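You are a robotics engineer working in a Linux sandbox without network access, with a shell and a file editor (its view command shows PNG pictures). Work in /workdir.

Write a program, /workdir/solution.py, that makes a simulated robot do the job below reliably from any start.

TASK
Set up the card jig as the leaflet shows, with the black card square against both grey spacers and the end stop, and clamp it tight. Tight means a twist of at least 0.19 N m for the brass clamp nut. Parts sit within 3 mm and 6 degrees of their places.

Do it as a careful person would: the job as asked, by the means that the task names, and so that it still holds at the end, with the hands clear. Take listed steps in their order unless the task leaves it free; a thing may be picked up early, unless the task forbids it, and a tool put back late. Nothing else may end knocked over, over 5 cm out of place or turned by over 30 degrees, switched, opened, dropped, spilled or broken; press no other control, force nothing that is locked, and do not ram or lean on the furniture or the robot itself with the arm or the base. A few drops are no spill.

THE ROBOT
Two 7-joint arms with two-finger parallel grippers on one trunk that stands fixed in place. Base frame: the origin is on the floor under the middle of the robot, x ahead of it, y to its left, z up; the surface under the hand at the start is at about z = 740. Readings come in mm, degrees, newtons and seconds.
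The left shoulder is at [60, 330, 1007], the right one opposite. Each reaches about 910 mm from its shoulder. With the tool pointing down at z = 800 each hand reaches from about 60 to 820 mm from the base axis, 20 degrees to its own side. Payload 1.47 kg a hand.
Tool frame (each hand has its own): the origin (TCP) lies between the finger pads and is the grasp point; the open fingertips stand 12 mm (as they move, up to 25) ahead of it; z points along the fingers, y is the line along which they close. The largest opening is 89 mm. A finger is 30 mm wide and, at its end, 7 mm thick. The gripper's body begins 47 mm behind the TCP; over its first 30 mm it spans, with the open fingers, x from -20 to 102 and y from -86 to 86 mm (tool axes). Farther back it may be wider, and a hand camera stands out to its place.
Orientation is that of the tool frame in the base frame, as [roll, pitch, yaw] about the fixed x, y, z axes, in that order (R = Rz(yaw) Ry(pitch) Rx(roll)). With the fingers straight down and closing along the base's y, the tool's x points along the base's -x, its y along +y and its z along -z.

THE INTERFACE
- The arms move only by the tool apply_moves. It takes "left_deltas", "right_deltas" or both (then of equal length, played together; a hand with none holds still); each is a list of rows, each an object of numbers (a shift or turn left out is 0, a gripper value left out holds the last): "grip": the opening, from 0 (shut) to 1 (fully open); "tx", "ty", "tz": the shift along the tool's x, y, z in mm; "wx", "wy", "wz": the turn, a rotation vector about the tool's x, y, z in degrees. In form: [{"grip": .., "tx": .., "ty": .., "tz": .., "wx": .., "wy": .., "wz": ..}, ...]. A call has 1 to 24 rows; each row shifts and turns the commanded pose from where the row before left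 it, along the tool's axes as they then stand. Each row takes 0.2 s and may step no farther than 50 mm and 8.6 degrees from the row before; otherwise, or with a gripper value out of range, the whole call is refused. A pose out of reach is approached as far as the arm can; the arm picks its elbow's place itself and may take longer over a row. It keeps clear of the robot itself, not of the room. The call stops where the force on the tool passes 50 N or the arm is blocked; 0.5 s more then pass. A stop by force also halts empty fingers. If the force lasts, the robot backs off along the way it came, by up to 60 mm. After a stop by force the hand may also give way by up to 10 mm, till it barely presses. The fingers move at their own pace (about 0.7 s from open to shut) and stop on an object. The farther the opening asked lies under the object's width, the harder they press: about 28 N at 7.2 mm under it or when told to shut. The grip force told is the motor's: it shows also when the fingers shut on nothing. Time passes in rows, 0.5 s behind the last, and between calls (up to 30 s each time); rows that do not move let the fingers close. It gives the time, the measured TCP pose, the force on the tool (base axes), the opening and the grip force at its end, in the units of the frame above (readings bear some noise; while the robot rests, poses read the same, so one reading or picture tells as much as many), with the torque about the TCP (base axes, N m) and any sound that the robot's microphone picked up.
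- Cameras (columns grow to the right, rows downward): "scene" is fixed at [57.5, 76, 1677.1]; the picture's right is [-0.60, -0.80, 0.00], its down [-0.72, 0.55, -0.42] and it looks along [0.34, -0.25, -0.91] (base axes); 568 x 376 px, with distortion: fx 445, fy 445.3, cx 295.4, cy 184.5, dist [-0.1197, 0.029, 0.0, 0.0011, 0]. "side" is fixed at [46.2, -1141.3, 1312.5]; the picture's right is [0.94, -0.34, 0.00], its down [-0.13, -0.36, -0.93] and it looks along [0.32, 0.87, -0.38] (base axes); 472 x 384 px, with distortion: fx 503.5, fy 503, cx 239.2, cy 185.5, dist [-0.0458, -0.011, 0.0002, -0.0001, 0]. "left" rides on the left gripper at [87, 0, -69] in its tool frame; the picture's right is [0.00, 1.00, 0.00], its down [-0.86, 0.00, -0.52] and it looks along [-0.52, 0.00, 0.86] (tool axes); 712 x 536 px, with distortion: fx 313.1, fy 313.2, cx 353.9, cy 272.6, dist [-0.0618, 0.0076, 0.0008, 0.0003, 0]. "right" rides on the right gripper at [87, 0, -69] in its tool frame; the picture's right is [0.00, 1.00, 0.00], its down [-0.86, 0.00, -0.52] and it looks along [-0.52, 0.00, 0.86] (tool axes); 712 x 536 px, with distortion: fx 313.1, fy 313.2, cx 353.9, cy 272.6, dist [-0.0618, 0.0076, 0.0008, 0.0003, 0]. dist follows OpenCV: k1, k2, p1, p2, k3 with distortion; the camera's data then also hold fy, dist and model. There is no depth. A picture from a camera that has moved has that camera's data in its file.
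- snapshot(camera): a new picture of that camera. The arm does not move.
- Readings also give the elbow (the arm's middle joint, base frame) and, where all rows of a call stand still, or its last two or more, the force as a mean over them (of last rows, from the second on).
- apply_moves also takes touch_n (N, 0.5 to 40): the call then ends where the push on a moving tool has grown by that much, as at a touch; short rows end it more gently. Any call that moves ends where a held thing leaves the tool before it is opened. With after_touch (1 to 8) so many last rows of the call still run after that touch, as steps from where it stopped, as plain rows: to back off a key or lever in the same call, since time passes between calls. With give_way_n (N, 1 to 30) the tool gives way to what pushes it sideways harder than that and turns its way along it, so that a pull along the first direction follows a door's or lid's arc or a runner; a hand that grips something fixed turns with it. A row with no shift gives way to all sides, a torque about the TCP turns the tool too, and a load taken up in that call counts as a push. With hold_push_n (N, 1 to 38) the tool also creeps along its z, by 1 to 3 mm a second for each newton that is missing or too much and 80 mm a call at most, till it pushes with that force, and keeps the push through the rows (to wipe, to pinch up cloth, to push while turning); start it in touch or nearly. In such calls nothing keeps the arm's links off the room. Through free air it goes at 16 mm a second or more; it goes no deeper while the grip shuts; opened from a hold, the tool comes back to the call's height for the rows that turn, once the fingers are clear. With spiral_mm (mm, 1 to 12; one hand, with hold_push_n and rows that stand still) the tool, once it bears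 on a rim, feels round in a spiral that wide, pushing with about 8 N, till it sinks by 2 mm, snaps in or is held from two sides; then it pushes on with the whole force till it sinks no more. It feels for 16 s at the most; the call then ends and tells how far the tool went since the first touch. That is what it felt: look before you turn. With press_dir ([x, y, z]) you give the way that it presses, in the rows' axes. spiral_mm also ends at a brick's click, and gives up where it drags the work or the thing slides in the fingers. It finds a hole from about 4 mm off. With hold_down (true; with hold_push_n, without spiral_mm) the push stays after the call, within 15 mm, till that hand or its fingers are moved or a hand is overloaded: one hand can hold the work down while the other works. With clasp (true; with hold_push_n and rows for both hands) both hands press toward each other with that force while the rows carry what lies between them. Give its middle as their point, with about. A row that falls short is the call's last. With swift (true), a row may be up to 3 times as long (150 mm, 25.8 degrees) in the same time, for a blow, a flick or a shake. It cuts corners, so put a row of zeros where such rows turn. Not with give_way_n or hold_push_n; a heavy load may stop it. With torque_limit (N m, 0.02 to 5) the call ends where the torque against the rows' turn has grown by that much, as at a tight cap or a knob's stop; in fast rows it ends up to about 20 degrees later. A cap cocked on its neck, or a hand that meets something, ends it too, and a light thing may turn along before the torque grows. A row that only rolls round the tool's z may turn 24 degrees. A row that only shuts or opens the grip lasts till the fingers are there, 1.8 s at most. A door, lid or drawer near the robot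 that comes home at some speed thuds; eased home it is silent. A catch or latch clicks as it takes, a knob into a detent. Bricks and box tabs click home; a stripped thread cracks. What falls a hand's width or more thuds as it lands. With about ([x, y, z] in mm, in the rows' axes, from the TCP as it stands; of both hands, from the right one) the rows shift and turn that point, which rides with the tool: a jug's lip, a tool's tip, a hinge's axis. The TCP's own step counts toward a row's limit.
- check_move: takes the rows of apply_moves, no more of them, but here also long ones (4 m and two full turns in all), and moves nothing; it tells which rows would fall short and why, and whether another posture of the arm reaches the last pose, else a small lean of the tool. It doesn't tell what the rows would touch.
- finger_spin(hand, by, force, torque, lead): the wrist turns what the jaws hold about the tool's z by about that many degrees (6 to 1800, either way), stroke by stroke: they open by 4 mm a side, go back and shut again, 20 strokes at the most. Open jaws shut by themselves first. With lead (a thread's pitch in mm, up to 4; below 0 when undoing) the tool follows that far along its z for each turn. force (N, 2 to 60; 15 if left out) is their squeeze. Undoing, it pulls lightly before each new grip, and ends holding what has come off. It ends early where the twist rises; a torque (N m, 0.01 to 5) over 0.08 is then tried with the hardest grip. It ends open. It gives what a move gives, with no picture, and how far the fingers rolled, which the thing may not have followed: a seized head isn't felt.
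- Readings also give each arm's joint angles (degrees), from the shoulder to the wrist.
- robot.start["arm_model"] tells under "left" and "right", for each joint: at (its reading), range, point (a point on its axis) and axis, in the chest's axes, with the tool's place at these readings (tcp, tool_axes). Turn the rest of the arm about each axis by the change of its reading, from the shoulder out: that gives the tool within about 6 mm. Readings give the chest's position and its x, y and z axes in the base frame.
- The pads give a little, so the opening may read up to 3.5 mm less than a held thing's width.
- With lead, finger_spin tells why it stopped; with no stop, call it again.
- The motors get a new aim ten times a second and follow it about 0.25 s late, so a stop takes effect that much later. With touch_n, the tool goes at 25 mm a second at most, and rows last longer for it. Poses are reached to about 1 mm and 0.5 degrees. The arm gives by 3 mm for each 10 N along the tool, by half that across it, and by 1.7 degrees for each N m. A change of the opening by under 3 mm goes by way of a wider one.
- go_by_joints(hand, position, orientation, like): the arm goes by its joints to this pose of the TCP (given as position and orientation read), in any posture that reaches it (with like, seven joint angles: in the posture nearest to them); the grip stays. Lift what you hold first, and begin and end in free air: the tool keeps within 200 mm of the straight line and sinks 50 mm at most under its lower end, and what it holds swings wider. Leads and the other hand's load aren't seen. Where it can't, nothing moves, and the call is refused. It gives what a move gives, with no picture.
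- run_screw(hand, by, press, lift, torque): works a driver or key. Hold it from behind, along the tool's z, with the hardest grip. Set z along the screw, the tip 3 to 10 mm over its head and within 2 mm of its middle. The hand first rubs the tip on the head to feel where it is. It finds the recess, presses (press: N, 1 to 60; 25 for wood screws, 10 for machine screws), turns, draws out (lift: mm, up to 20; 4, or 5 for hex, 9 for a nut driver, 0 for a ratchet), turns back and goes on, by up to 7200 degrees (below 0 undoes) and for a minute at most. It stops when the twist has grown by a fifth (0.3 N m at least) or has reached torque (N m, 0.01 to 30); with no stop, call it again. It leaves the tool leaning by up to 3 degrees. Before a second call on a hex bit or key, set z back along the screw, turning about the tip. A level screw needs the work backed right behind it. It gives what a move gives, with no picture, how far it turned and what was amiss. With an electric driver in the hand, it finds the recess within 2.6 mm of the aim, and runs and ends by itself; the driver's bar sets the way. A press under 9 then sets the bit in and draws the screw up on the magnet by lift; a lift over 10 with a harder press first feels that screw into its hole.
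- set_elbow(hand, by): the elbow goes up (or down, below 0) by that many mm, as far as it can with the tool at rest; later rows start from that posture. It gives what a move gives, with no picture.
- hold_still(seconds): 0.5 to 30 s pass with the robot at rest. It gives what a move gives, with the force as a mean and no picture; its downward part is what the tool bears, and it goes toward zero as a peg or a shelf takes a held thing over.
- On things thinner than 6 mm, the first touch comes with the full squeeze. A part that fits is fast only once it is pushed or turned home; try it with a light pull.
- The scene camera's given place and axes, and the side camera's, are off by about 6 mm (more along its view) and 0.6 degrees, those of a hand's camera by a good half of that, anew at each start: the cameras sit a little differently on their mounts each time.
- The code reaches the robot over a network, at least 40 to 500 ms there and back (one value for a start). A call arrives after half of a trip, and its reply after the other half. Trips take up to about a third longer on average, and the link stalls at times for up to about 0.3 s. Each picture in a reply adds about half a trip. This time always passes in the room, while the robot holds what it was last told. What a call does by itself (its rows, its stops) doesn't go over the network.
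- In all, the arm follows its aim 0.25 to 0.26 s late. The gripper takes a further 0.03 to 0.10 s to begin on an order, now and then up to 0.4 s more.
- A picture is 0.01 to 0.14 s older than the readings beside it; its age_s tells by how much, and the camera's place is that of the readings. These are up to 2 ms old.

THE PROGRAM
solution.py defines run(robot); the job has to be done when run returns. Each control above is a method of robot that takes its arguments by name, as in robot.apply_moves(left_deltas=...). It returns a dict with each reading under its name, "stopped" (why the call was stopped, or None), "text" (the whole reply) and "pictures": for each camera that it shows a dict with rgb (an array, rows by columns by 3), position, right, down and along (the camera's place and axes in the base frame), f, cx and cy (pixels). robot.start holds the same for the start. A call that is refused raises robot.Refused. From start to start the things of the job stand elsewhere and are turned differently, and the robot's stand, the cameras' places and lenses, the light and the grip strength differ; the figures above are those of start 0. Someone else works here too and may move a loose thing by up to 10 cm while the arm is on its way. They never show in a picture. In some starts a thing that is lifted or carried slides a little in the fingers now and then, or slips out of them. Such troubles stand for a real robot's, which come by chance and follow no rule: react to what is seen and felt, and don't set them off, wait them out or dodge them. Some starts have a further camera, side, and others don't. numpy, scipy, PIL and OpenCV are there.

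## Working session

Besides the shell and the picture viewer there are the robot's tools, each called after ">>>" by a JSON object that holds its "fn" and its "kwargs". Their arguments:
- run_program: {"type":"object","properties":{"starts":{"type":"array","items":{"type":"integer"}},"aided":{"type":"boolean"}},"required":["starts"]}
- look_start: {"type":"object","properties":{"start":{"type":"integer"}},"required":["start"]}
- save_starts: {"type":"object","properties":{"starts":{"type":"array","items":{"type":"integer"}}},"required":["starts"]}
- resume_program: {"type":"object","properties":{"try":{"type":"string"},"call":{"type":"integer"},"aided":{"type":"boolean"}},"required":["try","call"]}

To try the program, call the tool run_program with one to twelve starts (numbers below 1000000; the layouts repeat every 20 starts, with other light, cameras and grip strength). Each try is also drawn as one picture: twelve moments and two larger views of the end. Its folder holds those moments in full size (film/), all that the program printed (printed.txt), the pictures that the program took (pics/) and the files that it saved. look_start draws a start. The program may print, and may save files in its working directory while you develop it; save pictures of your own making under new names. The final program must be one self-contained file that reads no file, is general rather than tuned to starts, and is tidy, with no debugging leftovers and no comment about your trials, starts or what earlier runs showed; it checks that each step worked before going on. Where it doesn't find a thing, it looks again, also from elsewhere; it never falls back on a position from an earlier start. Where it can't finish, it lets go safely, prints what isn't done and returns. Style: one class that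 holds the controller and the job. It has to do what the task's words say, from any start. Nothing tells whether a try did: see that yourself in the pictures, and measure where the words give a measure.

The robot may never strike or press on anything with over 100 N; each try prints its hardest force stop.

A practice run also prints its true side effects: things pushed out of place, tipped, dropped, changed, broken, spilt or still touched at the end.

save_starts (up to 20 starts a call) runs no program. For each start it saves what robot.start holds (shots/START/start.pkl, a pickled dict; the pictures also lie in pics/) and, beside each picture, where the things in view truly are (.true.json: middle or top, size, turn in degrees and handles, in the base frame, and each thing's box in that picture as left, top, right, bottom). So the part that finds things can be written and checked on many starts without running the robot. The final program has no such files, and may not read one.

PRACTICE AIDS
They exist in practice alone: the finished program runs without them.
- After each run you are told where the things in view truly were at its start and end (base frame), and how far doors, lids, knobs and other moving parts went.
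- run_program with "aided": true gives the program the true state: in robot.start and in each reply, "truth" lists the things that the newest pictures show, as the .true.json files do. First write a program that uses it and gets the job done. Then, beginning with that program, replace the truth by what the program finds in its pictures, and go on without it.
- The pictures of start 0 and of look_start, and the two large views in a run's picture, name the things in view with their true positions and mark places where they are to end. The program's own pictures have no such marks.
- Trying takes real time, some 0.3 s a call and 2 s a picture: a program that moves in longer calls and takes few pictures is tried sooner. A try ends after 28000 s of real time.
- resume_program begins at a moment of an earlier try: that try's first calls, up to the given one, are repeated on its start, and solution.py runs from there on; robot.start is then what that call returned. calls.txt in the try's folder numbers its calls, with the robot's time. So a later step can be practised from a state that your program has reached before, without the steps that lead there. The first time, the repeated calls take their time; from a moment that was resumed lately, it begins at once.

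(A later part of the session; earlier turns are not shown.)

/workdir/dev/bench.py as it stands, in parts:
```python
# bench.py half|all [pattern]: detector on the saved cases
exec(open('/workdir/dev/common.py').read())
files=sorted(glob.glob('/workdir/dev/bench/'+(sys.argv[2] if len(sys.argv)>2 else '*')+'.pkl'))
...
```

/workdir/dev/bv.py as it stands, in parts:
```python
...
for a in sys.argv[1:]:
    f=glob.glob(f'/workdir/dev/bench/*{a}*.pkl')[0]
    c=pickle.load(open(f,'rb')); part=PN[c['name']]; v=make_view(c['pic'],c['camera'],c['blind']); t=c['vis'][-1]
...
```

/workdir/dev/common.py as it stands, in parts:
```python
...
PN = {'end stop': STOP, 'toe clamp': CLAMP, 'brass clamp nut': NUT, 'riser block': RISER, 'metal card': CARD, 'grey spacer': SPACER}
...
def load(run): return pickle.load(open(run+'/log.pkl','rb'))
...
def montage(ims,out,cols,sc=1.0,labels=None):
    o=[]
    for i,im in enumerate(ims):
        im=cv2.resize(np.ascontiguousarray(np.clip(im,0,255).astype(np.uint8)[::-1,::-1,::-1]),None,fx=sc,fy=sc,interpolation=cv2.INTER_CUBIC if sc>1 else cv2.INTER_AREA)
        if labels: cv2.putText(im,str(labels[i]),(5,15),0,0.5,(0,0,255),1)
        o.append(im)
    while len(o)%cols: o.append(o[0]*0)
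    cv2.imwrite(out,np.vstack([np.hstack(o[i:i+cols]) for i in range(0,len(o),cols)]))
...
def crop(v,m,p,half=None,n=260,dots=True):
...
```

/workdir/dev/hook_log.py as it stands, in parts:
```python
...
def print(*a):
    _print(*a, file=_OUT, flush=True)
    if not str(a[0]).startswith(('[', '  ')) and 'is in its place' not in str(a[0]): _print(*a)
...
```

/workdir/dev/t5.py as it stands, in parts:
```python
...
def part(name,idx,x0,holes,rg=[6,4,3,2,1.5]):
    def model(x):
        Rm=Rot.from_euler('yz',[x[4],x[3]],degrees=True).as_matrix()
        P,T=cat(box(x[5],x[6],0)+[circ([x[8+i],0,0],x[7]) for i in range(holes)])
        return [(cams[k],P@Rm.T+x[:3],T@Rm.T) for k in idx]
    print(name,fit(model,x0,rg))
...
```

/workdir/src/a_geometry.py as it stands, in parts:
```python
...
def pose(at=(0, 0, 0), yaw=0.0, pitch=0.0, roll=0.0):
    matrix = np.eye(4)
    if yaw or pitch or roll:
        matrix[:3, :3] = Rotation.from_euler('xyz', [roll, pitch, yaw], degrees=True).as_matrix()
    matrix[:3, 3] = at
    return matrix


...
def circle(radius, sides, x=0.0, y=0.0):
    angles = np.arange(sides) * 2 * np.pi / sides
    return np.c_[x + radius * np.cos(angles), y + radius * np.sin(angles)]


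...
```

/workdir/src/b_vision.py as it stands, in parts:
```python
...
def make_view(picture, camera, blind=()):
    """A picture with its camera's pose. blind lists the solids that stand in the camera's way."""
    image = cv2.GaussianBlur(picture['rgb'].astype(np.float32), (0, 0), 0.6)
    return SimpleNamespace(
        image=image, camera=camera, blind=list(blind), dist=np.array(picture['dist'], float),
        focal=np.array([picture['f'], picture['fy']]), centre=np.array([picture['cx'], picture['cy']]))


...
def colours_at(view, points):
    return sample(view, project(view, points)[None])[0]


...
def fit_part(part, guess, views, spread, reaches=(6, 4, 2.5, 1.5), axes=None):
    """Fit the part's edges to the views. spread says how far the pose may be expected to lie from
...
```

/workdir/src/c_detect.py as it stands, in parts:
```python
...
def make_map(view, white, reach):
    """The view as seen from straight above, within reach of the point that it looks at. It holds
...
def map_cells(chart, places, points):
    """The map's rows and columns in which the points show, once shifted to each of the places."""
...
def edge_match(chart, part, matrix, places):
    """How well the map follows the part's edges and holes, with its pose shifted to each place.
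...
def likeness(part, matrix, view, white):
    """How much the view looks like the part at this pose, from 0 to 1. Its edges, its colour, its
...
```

View /workdir/dev/o.png

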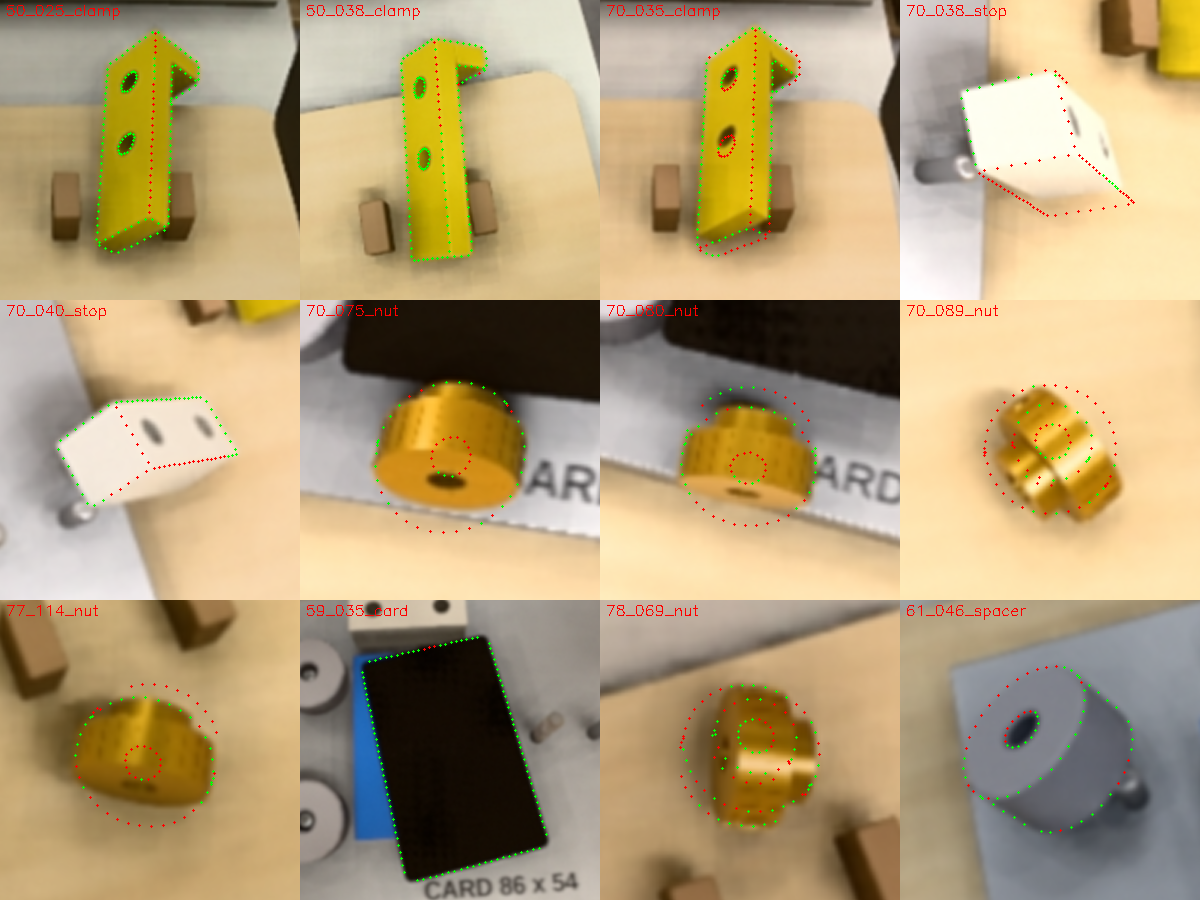

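```bash
cd /workdir && cat > dev/t40.py <<'EOF'
exec(open('/workdir/dev/common.py').read())
ims=[];labs=[]
for a in sys.argv[1:]:
    f=glob.glob(f'/workdir/dev/bench/*{a}*.pkl')[0]
    c=pickle.load(open(f,'rb')); part=PN[c['name']]; v=make_view(c['pic'],c['camera'],c['blind']); t=c['vis'][-1]
    chart=make_map(v,c['white'],0.9*v.camera[2,3])
    m,s=max((fit_part(part,pose(t[0],y,0,t[1]),[v],(3,3,1,2,2,6)) for y in range(0,360,15)),key=lambda f:f[1])
    rest=part.rests[1]; places=np.array([(x,y,0) for x in (-1.5,0,1.5) for y in (-1.5,0,1.5)])+m[:3,3]-rest[:3,3]
    sc=np.array([edge_match(chart,part,pose(yaw=y)@rest,places).max() for y in range(0,360,10)])
    ty=Rotation.from_matrix(m[:3,:3]).as_euler('xyz',degrees=True)[2]%360
    col=colours_at(v,m[:3,3]+np.c_[circle(5,8),np.zeros(8)])/c['white']
    warm=(col[:,0]-col[:,2])/(col.mean(1)+.15)
    print(a,'supp',round(s,2),'like',round(float(likeness(part,m,v,c['white'])),2),'true yaw',round(ty),'score there',sc[int(ty/10+.5)%36].round(2),'best',sc.max().round(2),sc.argmax()*10,'warm',np.median(warm).round(2))
    r,cc=map_cells(chart,m[None,:3,3],np.zeros((1,3))); r,cc=int(r[0,0]),int(cc[0,0])
    F=chart.field[r-16:r+16,cc-16:cc+16]
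    hsv=np.dstack([np.angle(F)%(2*np.pi)*90/np.pi,np.full(F.shape,255),np.abs(F)*255]).astype(np.uint8)
    ims.append(cv2.resize(cv2.cvtColor(hsv,cv2.COLOR_HSV2RGB),(200,200),interpolation=cv2.INTER_NEAREST)); ims.append(crop(v,m,part,half=24,n=200)); labs+=[a,'']
montage(ims,'/workdir/dev/o.png',6,1.0,labs)
EOF
python dev/t40.py 70_075_nut 70_079_nut 70_080_nut 70_085_nut 70_088_nut 70_089_nut 70_090_nut 77_114_nut 77_116_nut 78_068_nut 78_069_nut 78_071_nut
```

```text
70_075_nut supp 0.95 like 0.95 true yaw 276 score there -0.15 best 0.22 220 warm 1.12
70_079_nut supp 1.0 like 1.0 true yaw 275 score there 0.31 best 0.31 280 warm 1.11
70_080_nut supp 0.97 like 0.97 true yaw 276 score there 0.35 best 0.35 280 warm 1.09
70_085_nut supp 0.92 like 0.92 true yaw 278 score there 0.35 best 0.35 280 warm 1.07
70_088_nut supp 0.9 like 0.9 true yaw 30 score there 0.03 best 0.19 310 warm 1.1
70_089_nut supp 0.91 like 0.91 true yaw 30 score there 0.13 best 0.22 110 warm 0.8
70_090_nut supp 0.83 like 0.83 true yaw 30 score there 0.04 best 0.2 130 warm 0.86
77_114_nut supp 0.81 like 0.81 true yaw 239 score there 0.25 best 0.29 220 warm 1.18
77_116_nut supp 0.72 like 0.6 true yaw 238 score there 0.33 best 0.33 240 warm 1.1
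78_068_nut supp 0.88 like 0.88 true yaw 165 score there 0.07 best 0.16 300 warm 1.16
78_069_nut supp 0.95 like 0.95 true yaw 157 score there 0.03 best 0.16 60 warm 1.12
78_071_nut supp 0.97 like 0.97 true yaw 159 score there 0.12 best 0.19 280 warm 0.95
```

View /workdir/dev/o.png

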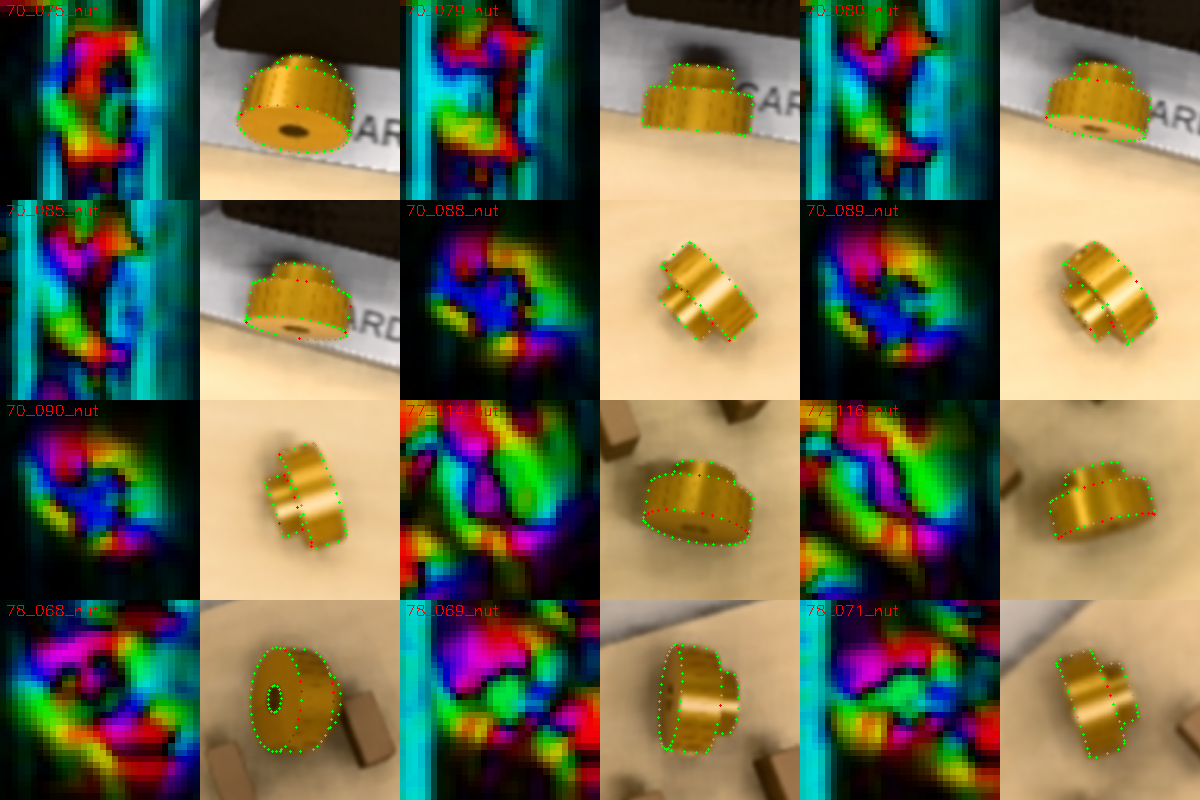

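```bash
cd /workdir; wc -l src/*.py; ls dev
```

```text
  394 src/a_geometry.py
  224 src/b_vision.py
  215 src/c_detect.py
  736 src/d_job.py
 1569 total
F.pkl
a.png
b.png
b2.sh
base.py
bench
bench.py
build.sh
bv.py
cam.py
cards0.pkl
cards1.pkl
common.py
corr0.npy
d_job_old.py
drop.py
edge.py
hook_aid.py
hook_drop.py
hook_flat.py
hook_log.py
hook_pinch.py
hook_resume.py
hook_survey.py
l.sh
m0.png
m1.png
mkbench.py
mkresume.py
mont.py
nutsets.pkl
o.png
o0
o1
o1.png
o2
offline.py
pv.py
rows0.pkl
rows1.pkl
src_013
src_019
t1.py
t10.py
t11.py
t12.py
t13.py
t14.py
t15.py
t16.py
t17.py
t18.py
t19.py
t2.py
t20.py
t21.py
t22.py
t23.py
t24.py
t25.py
t3.py
t30.py
t31.py
t32.py
t33.py
t34.py
t35.py
t36.py
t37.py
t38.py
t39.py
t4.py
t40.py
t5.py
t6.py
t7.py
t8.py
t9.py
tab.py
tr.py
v.py
```

```bash
cd /workdir; cat src/a_geometry.py
```

```text
"""Set up the card jig: riser, two spacers, end stop, card, toe clamp and brass nut.

Lengths are in mm and angles in degrees. Poses are 4 x 4 matrices. Unless said otherwise they are
in the bench frame: the origin is the middle of the plate's top as it is first seen, x runs toward
the end stop, y toward the spacers and z up. Each arm measures that frame, and its camera's mount,
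for itself.
"""
from contextlib import suppress
from functools import cache
from itertools import product
from types import SimpleNamespace

import cv2
import numpy as np
from numpy.linalg import inv as inverse, norm
from scipy.optimize import least_squares, minimize
from scipy.spatial.transform import Rotation


# ---------------------------------------------------------------------------------- poses

def pose(at=(0, 0, 0), yaw=0.0, pitch=0.0, roll=0.0):
    matrix = np.eye(4)
    if yaw or pitch or roll:
        matrix[:3, :3] = Rotation.from_euler('xyz', [roll, pitch, yaw], degrees=True).as_matrix()
    matrix[:3, 3] = at
    return matrix


def nudge(step):
    """The pose that shifts by step[:3] and turns by the rotation vector step[3:]."""
    matrix = np.eye(4)
    matrix[:3, :3] = cv2.Rodrigues(np.radians(np.asarray(step[3:6], float)))[0]
    matrix[:3, 3] = step[:3]
    return matrix


def step_of(matrix):
    """The inverse of nudge."""
    return np.r_[matrix[:3, 3], Rotation.from_matrix(matrix[:3, :3]).as_rotvec(degrees=True)]


def apply(matrix, points):
    return np.asarray(points, float) @ matrix[:3, :3].T + matrix[:3, 3]


def raised(matrix, height):
    return pose((0, 0, height)) @ matrix


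def downward(at, yaw=0.0, lean=0.0):
    """A tool pose with the fingers down. At yaw 0 the camera is on the robot's side, and a
    positive lean lifts the camera."""
    return pose(at, yaw) @ pose(pitch=180 + lean)


def heading(tool):
    """The yaw of a tool pose, as downward takes it."""
    return np.degrees(np.arctan2(-tool[0, 1], tool[1, 1]))


def tilt(matrix):
    """The angle between a pose's z axis and the vertical."""
    return np.degrees(np.arccos(min(1.0, abs(matrix[2, 2]))))


def wrap(angle):
    return (angle + 180.0) % 360.0 - 180.0


def turned(matrix, turn):
    """The pose turned about its own origin, by a turn given in the outer frame."""
    return pose(matrix[:3, 3]) @ turn @ pose(-matrix[:3, 3]) @ matrix


def apart(one, other):
    """How far two poses differ, a degree counting as a millimetre."""
    return norm(step_of(inverse(one) @ other))


def between(start, goal, pace, turn=None):
    """Poses on the straight way to the goal, pace mm or 8 degrees apart at most. turn is the way
    round about the vertical, if not the shortest."""
    if turn is None:
        turn = wrap(heading(goal) - heading(start))
    shift = goal[:3, 3] - start[:3, 3]
    swing = step_of(inverse(start) @ pose(yaw=-turn) @ goal) * (0, 0, 0, 1, 1, 1)
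    count = int(max(norm(shift) / pace, (abs(turn) + norm(swing)) / 8.0)) + 1
    return [pose(share * shift) @ turned(start @ nudge(share * swing), pose(yaw=share * turn))
            for share in np.arange(1, count + 1) / count]


# ---------------------------------------------------------------------------------- shapes

def block(low, high, is_round=False):
    """A solid between two corners: a box, or an upright cylinder."""
    low, high = np.array(low, float), np.array(high, float)
    return pose((low + high) / 2), (high - low) / 2, is_round


def placed(matrix, solids):
    return [(matrix @ frame, half, is_round) for frame, half, is_round in solids]


def clearance(points, solids):
    """The distance from each point to the nearest solid; negative inside one."""
    frames, halves, is_round = (np.array(column) for column in zip(*solids))
    local = frames[:, :3, :3].transpose(0, 2, 1) @ (points.T - frames[:, :3, 3:])
    out = np.abs(local) - halves[:, :, None]
    out[is_round, 0] = np.hypot(local[is_round, 0], local[is_round, 1]) - halves[is_round, :1]
    out[is_round, 1] = -np.inf
    return (np.sqrt((np.maximum(out, 0) ** 2).sum(1)) + np.minimum(out.max(1), 0)).min(0)


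def floor_under(points, solids):
    """The height of the highest of the level solids over or under each point."""
    height = np.full(len(points), -np.inf)
    for frame, half, _ in solids:
        over = (np.abs((points[:, :2] - frame[:2, 3]) @ frame[:2, :2]) < half[:2]).all(1)
        height[over] = np.maximum(height[over], frame[2, 3] + half[2])
    return height


def hidden(points, eye, solids):
    """Which points one of the solids hides from the eye."""
    behind = np.zeros(len(points), bool)
    for frame, half, is_round in solids:
        start = (eye - frame[:3, 3]) @ frame[:3, :3]
        way = (points - eye) @ frame[:3, :3] + 1e-9
        first, second = (-half - start) / way, (half - start) / way
        enter, leave = np.minimum(first, second).max(1), np.maximum(first, second).min(1)
        if is_round:
            pace = (way[:, :2] ** 2).sum(1)
            nearest = -way[:, :2] @ start[:2] / pace
            chord = np.sqrt(np.maximum(nearest ** 2 + (half[0] ** 2 - start[:2] @ start[:2]) / pace, 0))
            enter, leave = np.maximum(enter, nearest - chord), np.minimum(leave, nearest + chord)
        behind |= (enter < leave) & (enter < 1) & (leave > 0)
    return behind


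def edge(start, end, one, other, graze=0.17, margin=1.5):
    """Samples of an edge, as rows of: point, direction, the normals of its two faces, and graze.
    The edge shows where the sight line meets one of the faces at more than that sine; with no
    graze it shows only as part of the outline."""
    start, end = np.array(start, float), np.array(end, float)
    length = norm(end - start)
    if length < 2 * margin + 1:
        spots = [0.5]
    else:
        spots = np.linspace(margin, length - margin, max(2, int(length / 2.5))) / length
    return [np.r_[start + s * (end - start), (end - start) / length, one, other, graze] for s in spots]


def circle(radius, sides, x=0.0, y=0.0):
    angles = np.arange(sides) * 2 * np.pi / sides
    return np.c_[x + radius * np.cos(angles), y + radius * np.sin(angles)]


def rectangle(length, width):
    return np.array([(-1, -1), (1, -1), (1, 1), (-1, 1)]) * (length / 2, width / 2)


def prism(outline, bottom, top, graze=0.17, margin=1.5):
    """The edges of an upright prism over an anticlockwise outline."""
    outline = np.array(outline, float)
    sides = np.roll(outline, -1, axis=0) - outline
    normals = np.c_[sides[:, 1], -sides[:, 0], 0 * sides[:, 0]] / norm(sides, axis=1)[:, None]
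    rows = []
    for i, (corner, side) in enumerate(zip(outline, sides)):
        for z, up in ((top, 1), (bottom, -1)):
            rows += edge((*corner, z), (*(corner + side), z), (0, 0, up), normals[i], graze, margin)
        rows += edge((*corner, bottom), (*corner, top), normals[i - 1], normals[i], graze * (len(outline) < 12))
    return np.array(rows)


def bores(places, radius, bottom, top):
    """The edges at both ends of upright holes along the x axis."""
    rows = []
    for x, (z, up) in product(places, ((top, 1), (bottom, -1))):
        ring = circle(radius, 16, x)
        for start, end in zip(ring, np.roll(ring, -1, axis=0)):
            rows += edge((*start, z), (*end, z), (0, 0, up), (0, 0, up), 0.45)
    return np.array(rows).reshape(-1, 13)


def on_side(edges):
    """The edges of a prism, turned so that its outline stands in the x-z plane."""
    turn = pose(roll=90)[:3, :3]
    return np.c_[(edges[:, :12].reshape(-1, 3) @ turn.T).reshape(-1, 12), edges[:, 12]]


class Part(SimpleNamespace):
    __eq__, __hash__ = object.__eq__, object.__hash__


def make_part(name, size, colour, edges, holes, bore, depths, rests, is_round=False, solids=None):
    """A loose part. Its frame is in its middle, with x along it and z along its holes. depths says
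    how far below its top the fingertips may hold it, the best first. rests lists the ways it can
    lie on a level surface, the right way up first, each as the height of its middle, its pitch and
    its roll. Its body is what the pads take hold of."""
    half = np.array(size, float) / 2
    whole = block(-half, half, is_round)
    frame, extent, _ = body = solids[0] if solids and not is_round else whole
    underside = frame[2, 3] - extent[2]
    return Part(
        name=name, size=2 * half, colour=colour, holes=holes, depths=depths, is_round=is_round,
        rests=[pose((0, 0, z), 0, pitch, roll) for z, pitch, roll in rests], symmetric=solids is None,
        solids=solids or [whole], body=body, underside=underside,
        edges=np.vstack([edges, bores(holes, bore, underside, half[2])]))


RISER = make_part('riser block', (72, 48, 12), 'blue', prism(rectangle(71.8, 47.8), -5.4, 6),
                  holes=(-20, 20), bore=3.45, depths=(8, 6), rests=[(6, 0, 0), (24, 0, 90)])
SPACER = make_part('grey spacer', (29, 29, 16), 'grey', prism(circle(14.45, 36), -6.8, 7.6),
                   holes=(0,), bore=4.05, depths=(10, 7), rests=[(8, 0, 0), (14.5, 0, 90)], is_round=True)
STOP = make_part('end stop', (48, 18, 20), 'white', prism(rectangle(47.8, 17.8), -9.5, 10),
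                 holes=(-14, 14), bore=3.45, depths=(10, 6.3), rests=[(10, 0, 0), (9, 0, 90), (24, 90, 0)])
CARD = make_part('black card', (85.8, 54, 0.8), 'black', prism(rectangle(85.6, 53.9), -0.4, 0.4, 0, 4),
                 holes=(), bore=0, depths=(3.5, 2.5, 5.5), rests=[(0.4, 0, 0)])
CLAMP = make_part('toe clamp', (68.6, 22, 21), 'yellow',
                  on_side(prism([(-34.3, 2.5), (26.3, 2.5), (26.3, -10.5), (34.3, -10.5), (34.3, 10.5),
                                 (-34.3, 10.5)], -10.9, 10.9)),
                  holes=(-3.4, 20.6), bore=3.45, depths=(10, 8, 6),
                  rests=[(5, -12, 0), (11, 0, 90), (11, 0, -90), (10.5, 0, 180)],
                  solids=[block((-34.3, -11, 2.5), (34.3, 11, 10.5)), block((26.3, -11, -10.5), (34.3, 11, 10.5))])
NUT = make_part('brass nut', (24, 24, 14), 'brass',
                np.vstack([prism(circle(12.1, 36), -1.6, 7), prism(circle(7.1, 18), -7, -1.9)]),
                holes=(0,), bore=3.2, depths=(9, 7), rests=[(7, 0, 0), (12, 0, 90), (7, 0, 180)], is_round=True,
                solids=[block((-12, -12, -1.8), (12, 12, 7), True), block((-7, -7, -7), (7, 7, -1.8), True)])


# ---------------------------------------------------------------------------------- the jig

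PLATE_SIZE = (135.0, 165.0)
BOARD_TOP, TABLE_TOP = -12.0, -20.0
PLATE_HEIGHT = 760.0        # about how high the plate's top is above the floor
PINS = ((17.5, 7.5, 8), (-22.5, 7.5, 8), (25.5, 49.3, 12), (-30.5, 49.3, 12), (49.7, 21.5, 14),
        (49.7, -6.5, 14), (-2.5, -42.5, 34), (-2.5, -66.5, 23))     # x, y, height
PIN_SOLIDS = [block((x - 3, y - 3, 0), (x + 3, y + 3, height), True) for x, y, height in PINS]
PLATE = block((-67.5, -82.5, -60), (67.5, 82.5, 0))
BOARD = block((-107.5, -199, -60), (92.5, 191, BOARD_TOP))
SURFACES = [BOARD,
            block((-122, -210, -60), (600, 900, TABLE_TOP)),        # the table
            block((-107.5, 206, -60), (92.5, 646, BOARD_TOP))]      # the neighbouring board
POSTS = [block((39, -131, -60), (56, -121, 1)), block((39, -165, -60), (56, -155, 1)),     # for the clamp
         block((6, 129, -60), (15, 161, 0)), block((66, 129, -60), (75, 161, 0))]          # for the card
CARD_REST = block((26, 129, -60), (55, 161, 0))                     # a card whose middle is here lies on both posts
NEIGHBOURS = [block((20, 224, -60), (44, 248, 21), True),           # the other kit's two fittings,
              block((20, 284, -60), (44, 308, 33), True),
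              block((-35, 343, -60), (65, 540, -4)),                # its stand,
              block((-33, 445, -60), (53, 531, 67), True),
              block((-92, 215, -60), (-58, 640, 11)),               # its row of parts
              block((215, 340, -60), (600, 900, 110))]              # and the engraver
FIXTURES = SURFACES + POSTS + NEIGHBOURS
UNSEEN = block((-122, -210, -60), (600, 900, 10))                   # where loose parts may lie


def make_step(part, at, yaw, pin_top, home=2.5):
    """A step of the leaflet, with the part's seat on the plate. rise is how far above its seat the
    part meets the top of its pins, and home how far above its seat it may be let go."""
    return SimpleNamespace(part=part, seat=pose(at, yaw), rise=pin_top - at[2] - part.underside, home=home)


STEPS = [make_step(RISER, (-2.5, 7.5, 6), 0, 8),
         make_step(SPACER, (25.5, 49.3, 8), 0, 12),
         make_step(SPACER, (-30.5, 49.3, 8), 0, 12),
         make_step(STOP, (49.7, 7.5, 10), 90, 14),
         make_step(CARD, (-2.0, 8.0, 12.4), 0, 20),
         make_step(CLAMP, (-2.5, -45.9, 10.5), -90, 34),
         make_step(NUT, (-2.5, -42.5, 28), 0, 34, home=9)]
CARD_STEP = 4


def card_gaps(card, seated):
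    """The gaps from the card to each spacer and to the end stop."""
    gaps = []
    for part, matrix in seated:
        x, y, _ = np.abs(apply(inverse(card), matrix[:3, 3]))
        if part is SPACER:
            gaps.append(y - (CARD.size[1] + SPACER.size[1]) / 2)
        elif part is STOP:
            gaps.append(x - (CARD.size[0] + STOP.size[1]) / 2)
    return gaps


# ---------------------------------------------------------------------------------- the robot

SIDE = {'left': 1, 'right': -1}
FULL_OPENING = 89.0
RIGHTING_TURN = 80.0        # as far as the hand can tip a part; it drops the rest of the way by itself
CAMERA_MOUNT = pose((86.8, 0, -69.6), 90, 0, -31.15)


def fingertip(opening):
    """How far the fingertips stand ahead of the tool's origin; they swing forward as they shut."""
    return -30.0 + np.sqrt(55.0 ** 2 - (opening / 2 - 8.9) ** 2)


def hand_solids(opening):
    """The fingers and the gripper's body as the hand camera sees them, in the tool frame."""
    half, tip = opening / 2, fingertip(opening)
    solids = [block((-40, -90, -80), (22, 90, -43))]
    for inner, outer, end in ((half - 1, half + 10, tip + 1.5), (half - 1, half + 45, tip - 36)):
        solids += [block((-17, inner, -60), (17, outer, end)), block((-17, -outer, -60), (17, -inner, end))]
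    return solids


@cache
def hand_points(narrow, wide):
    """Points on the fingers, as they move between two openings, and on the hand above them."""
    points = []
    for opening in (narrow, wide):
        half, tip = opening / 2, fingertip(opening)
        points += product(np.linspace(-15, 15, 7), (half + 1, half + 4.5, half + 8.3), tip - np.array([0, 7, 14, 25]))
        points += product((-15, 0, 15), (half + 15,), (tip - 40,))
        points += product((-20, 20), (half + 42,), (-47, -77))
    points += product((50, 104), (0, 25), (-47, -95))
    points += [(x, y, z) for x, y in circle(48, 8) for z in (-100, -170, -250)]
    points = np.array(points, float)
    return np.vstack([points, points * (1, -1, 1)])


def inside(part, matrix, solids, depth=0):
    """Whether the middle of the part's body lies in one of the solids, by more than this depth."""
    return clearance((matrix @ part.body[0])[None, :3, 3], solids)[0] < -depth


def same_place(part, one, other):
    """Whether two poses are too near each other to be those of two such parts."""
    return norm(one[:3, 3] - other[:3, 3]) < 22 or inside(part, one, placed(other, part.solids))


def nearest_rest(part, matrix):
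    """Which of the part's ways to lie comes nearest to the pose."""
    return max(part.rests, key=lambda rest: rest[2, :3] @ matrix[2, :3])


def pinches(card):
    """The ways to pinch up a card that lies flat on a surface. Level fingertips would ride over its
    edges, so they lean and take it with their lower corners."""
    for turn, lean, aside in product((0, 180), (-15, 15), (0, -8, 8)) if tilt(card) < 2.5 else ():
        corner = (-15 * np.sign(lean), 0, fingertip(CARD.size[1]))
        tool = pose(yaw=turn) @ downward((aside, 0, 0), 0, lean) @ inverse(pose(corner))
        yield SimpleNamespace(held=inverse(tool), across=CARD.size[1], cost=30 + 0.5 * abs(aside), pinch=True)


def holds(part, matrix, purpose):
    """The ways to hold a part as it lies. Each has its pose in the tool frame, its width between the
    pads, and what speaks against that hold. For 'seating' the pads stay near the part's middle; for
    'moving' its very end will do. For 'righting' the fingers close along the axis that the part has
    to turn about, and lean far enough to one side to allow that turn."""
    body, half, _ = part.body
    stand = np.eye(4)
    stand[:3, :3] = np.round(nearest_rest(part, matrix)[:3, :3])
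    length, width, height = 2 * np.abs(stand[:3, :3]) @ half
    depths, turns = part.depths, range(0, 360, 15 if part.is_round else 90)
    if stand[2, 2] < 1:
        depths, turns = min(height / 2 + 5, height - 3, 19) - np.array([0, 2.5]), range(0, 360, 90)
    leans = (0, -8, 8, -16, 16)
    if purpose == 'righting':
        turns, leans = (90, 270) if stand[0, 0] else (0, 180), (-12, -16, RIGHTING_TURN - 12, RIGHTING_TURN - 16)
    for turn, (rank, depth), lean in product(turns, enumerate(depths), leans):
        across, along = (width, length) if turn % 180 == 0 else (length, width)
        reach = 10.5 if part.is_round or purpose == 'righting' else along / 2 + 3
        if purpose == 'seating' and part is not CARD:
            reach = min(reach, 12)
        for aside in np.linspace(-reach, reach, 2 * int(reach / 4.5) + 3):
            shift, leaning = pose((aside, 0, 0)), downward((0, 0, 0), 0, lean)
            tool = pose(yaw=turn) @ (leaning @ shift if purpose == 'righting' else shift @ leaning)
            tool = tool @ pose((0, 0, depth - height / 2 - fingertip(across)))
            cost = (4 * rank + (0.1 if purpose == 'righting' else 0.7) * abs(lean) + 0.5 * abs(aside)
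                    + 0.15 * (across - min(across, along)) + 2 * max(0, across - 78))
            yield SimpleNamespace(held=inverse(tool) @ stand @ inverse(body), across=across, cost=cost, pinch=False)
    if part is CARD:
        yield from pinches(matrix)


def squeezed(part, held):
    """A part's pose in the tool frame, once the pads have centred it and turned it flat between them."""
    if not part.is_round or abs(held[1, 2]) > 0.7:
        axis = held[:3, np.abs(held[1, :3]).argmax()]
        swing = np.cross(axis * np.sign(axis[1]), (0, 1, 0))
    else:
        swing = np.cross(held[:3, 2], held[:3, 2] * (1, 0, 1))
    held = turned(held, nudge(np.r_[0, 0, 0, np.degrees(swing)]))
    return pose((0, -(held @ part.body[0])[1, 3], 0)) @ held


def tippings(part, lie):
    """The poses, just touching a surface, from which a part that lay on its side falls the right way."""
    turn = step_of(lie) * (0, 0, 0, 1, 1, 1)
    for sense in (-1, 1) if part.symmetric or lie[2, 2] < -0.5 else (-1,):
        tipped = nudge(turn * (1 + sense * RIGHTING_TURN / norm(turn)))
        yield raised(tipped, -apply(tipped, part.edges[:, :3])[:, 2].min())
```

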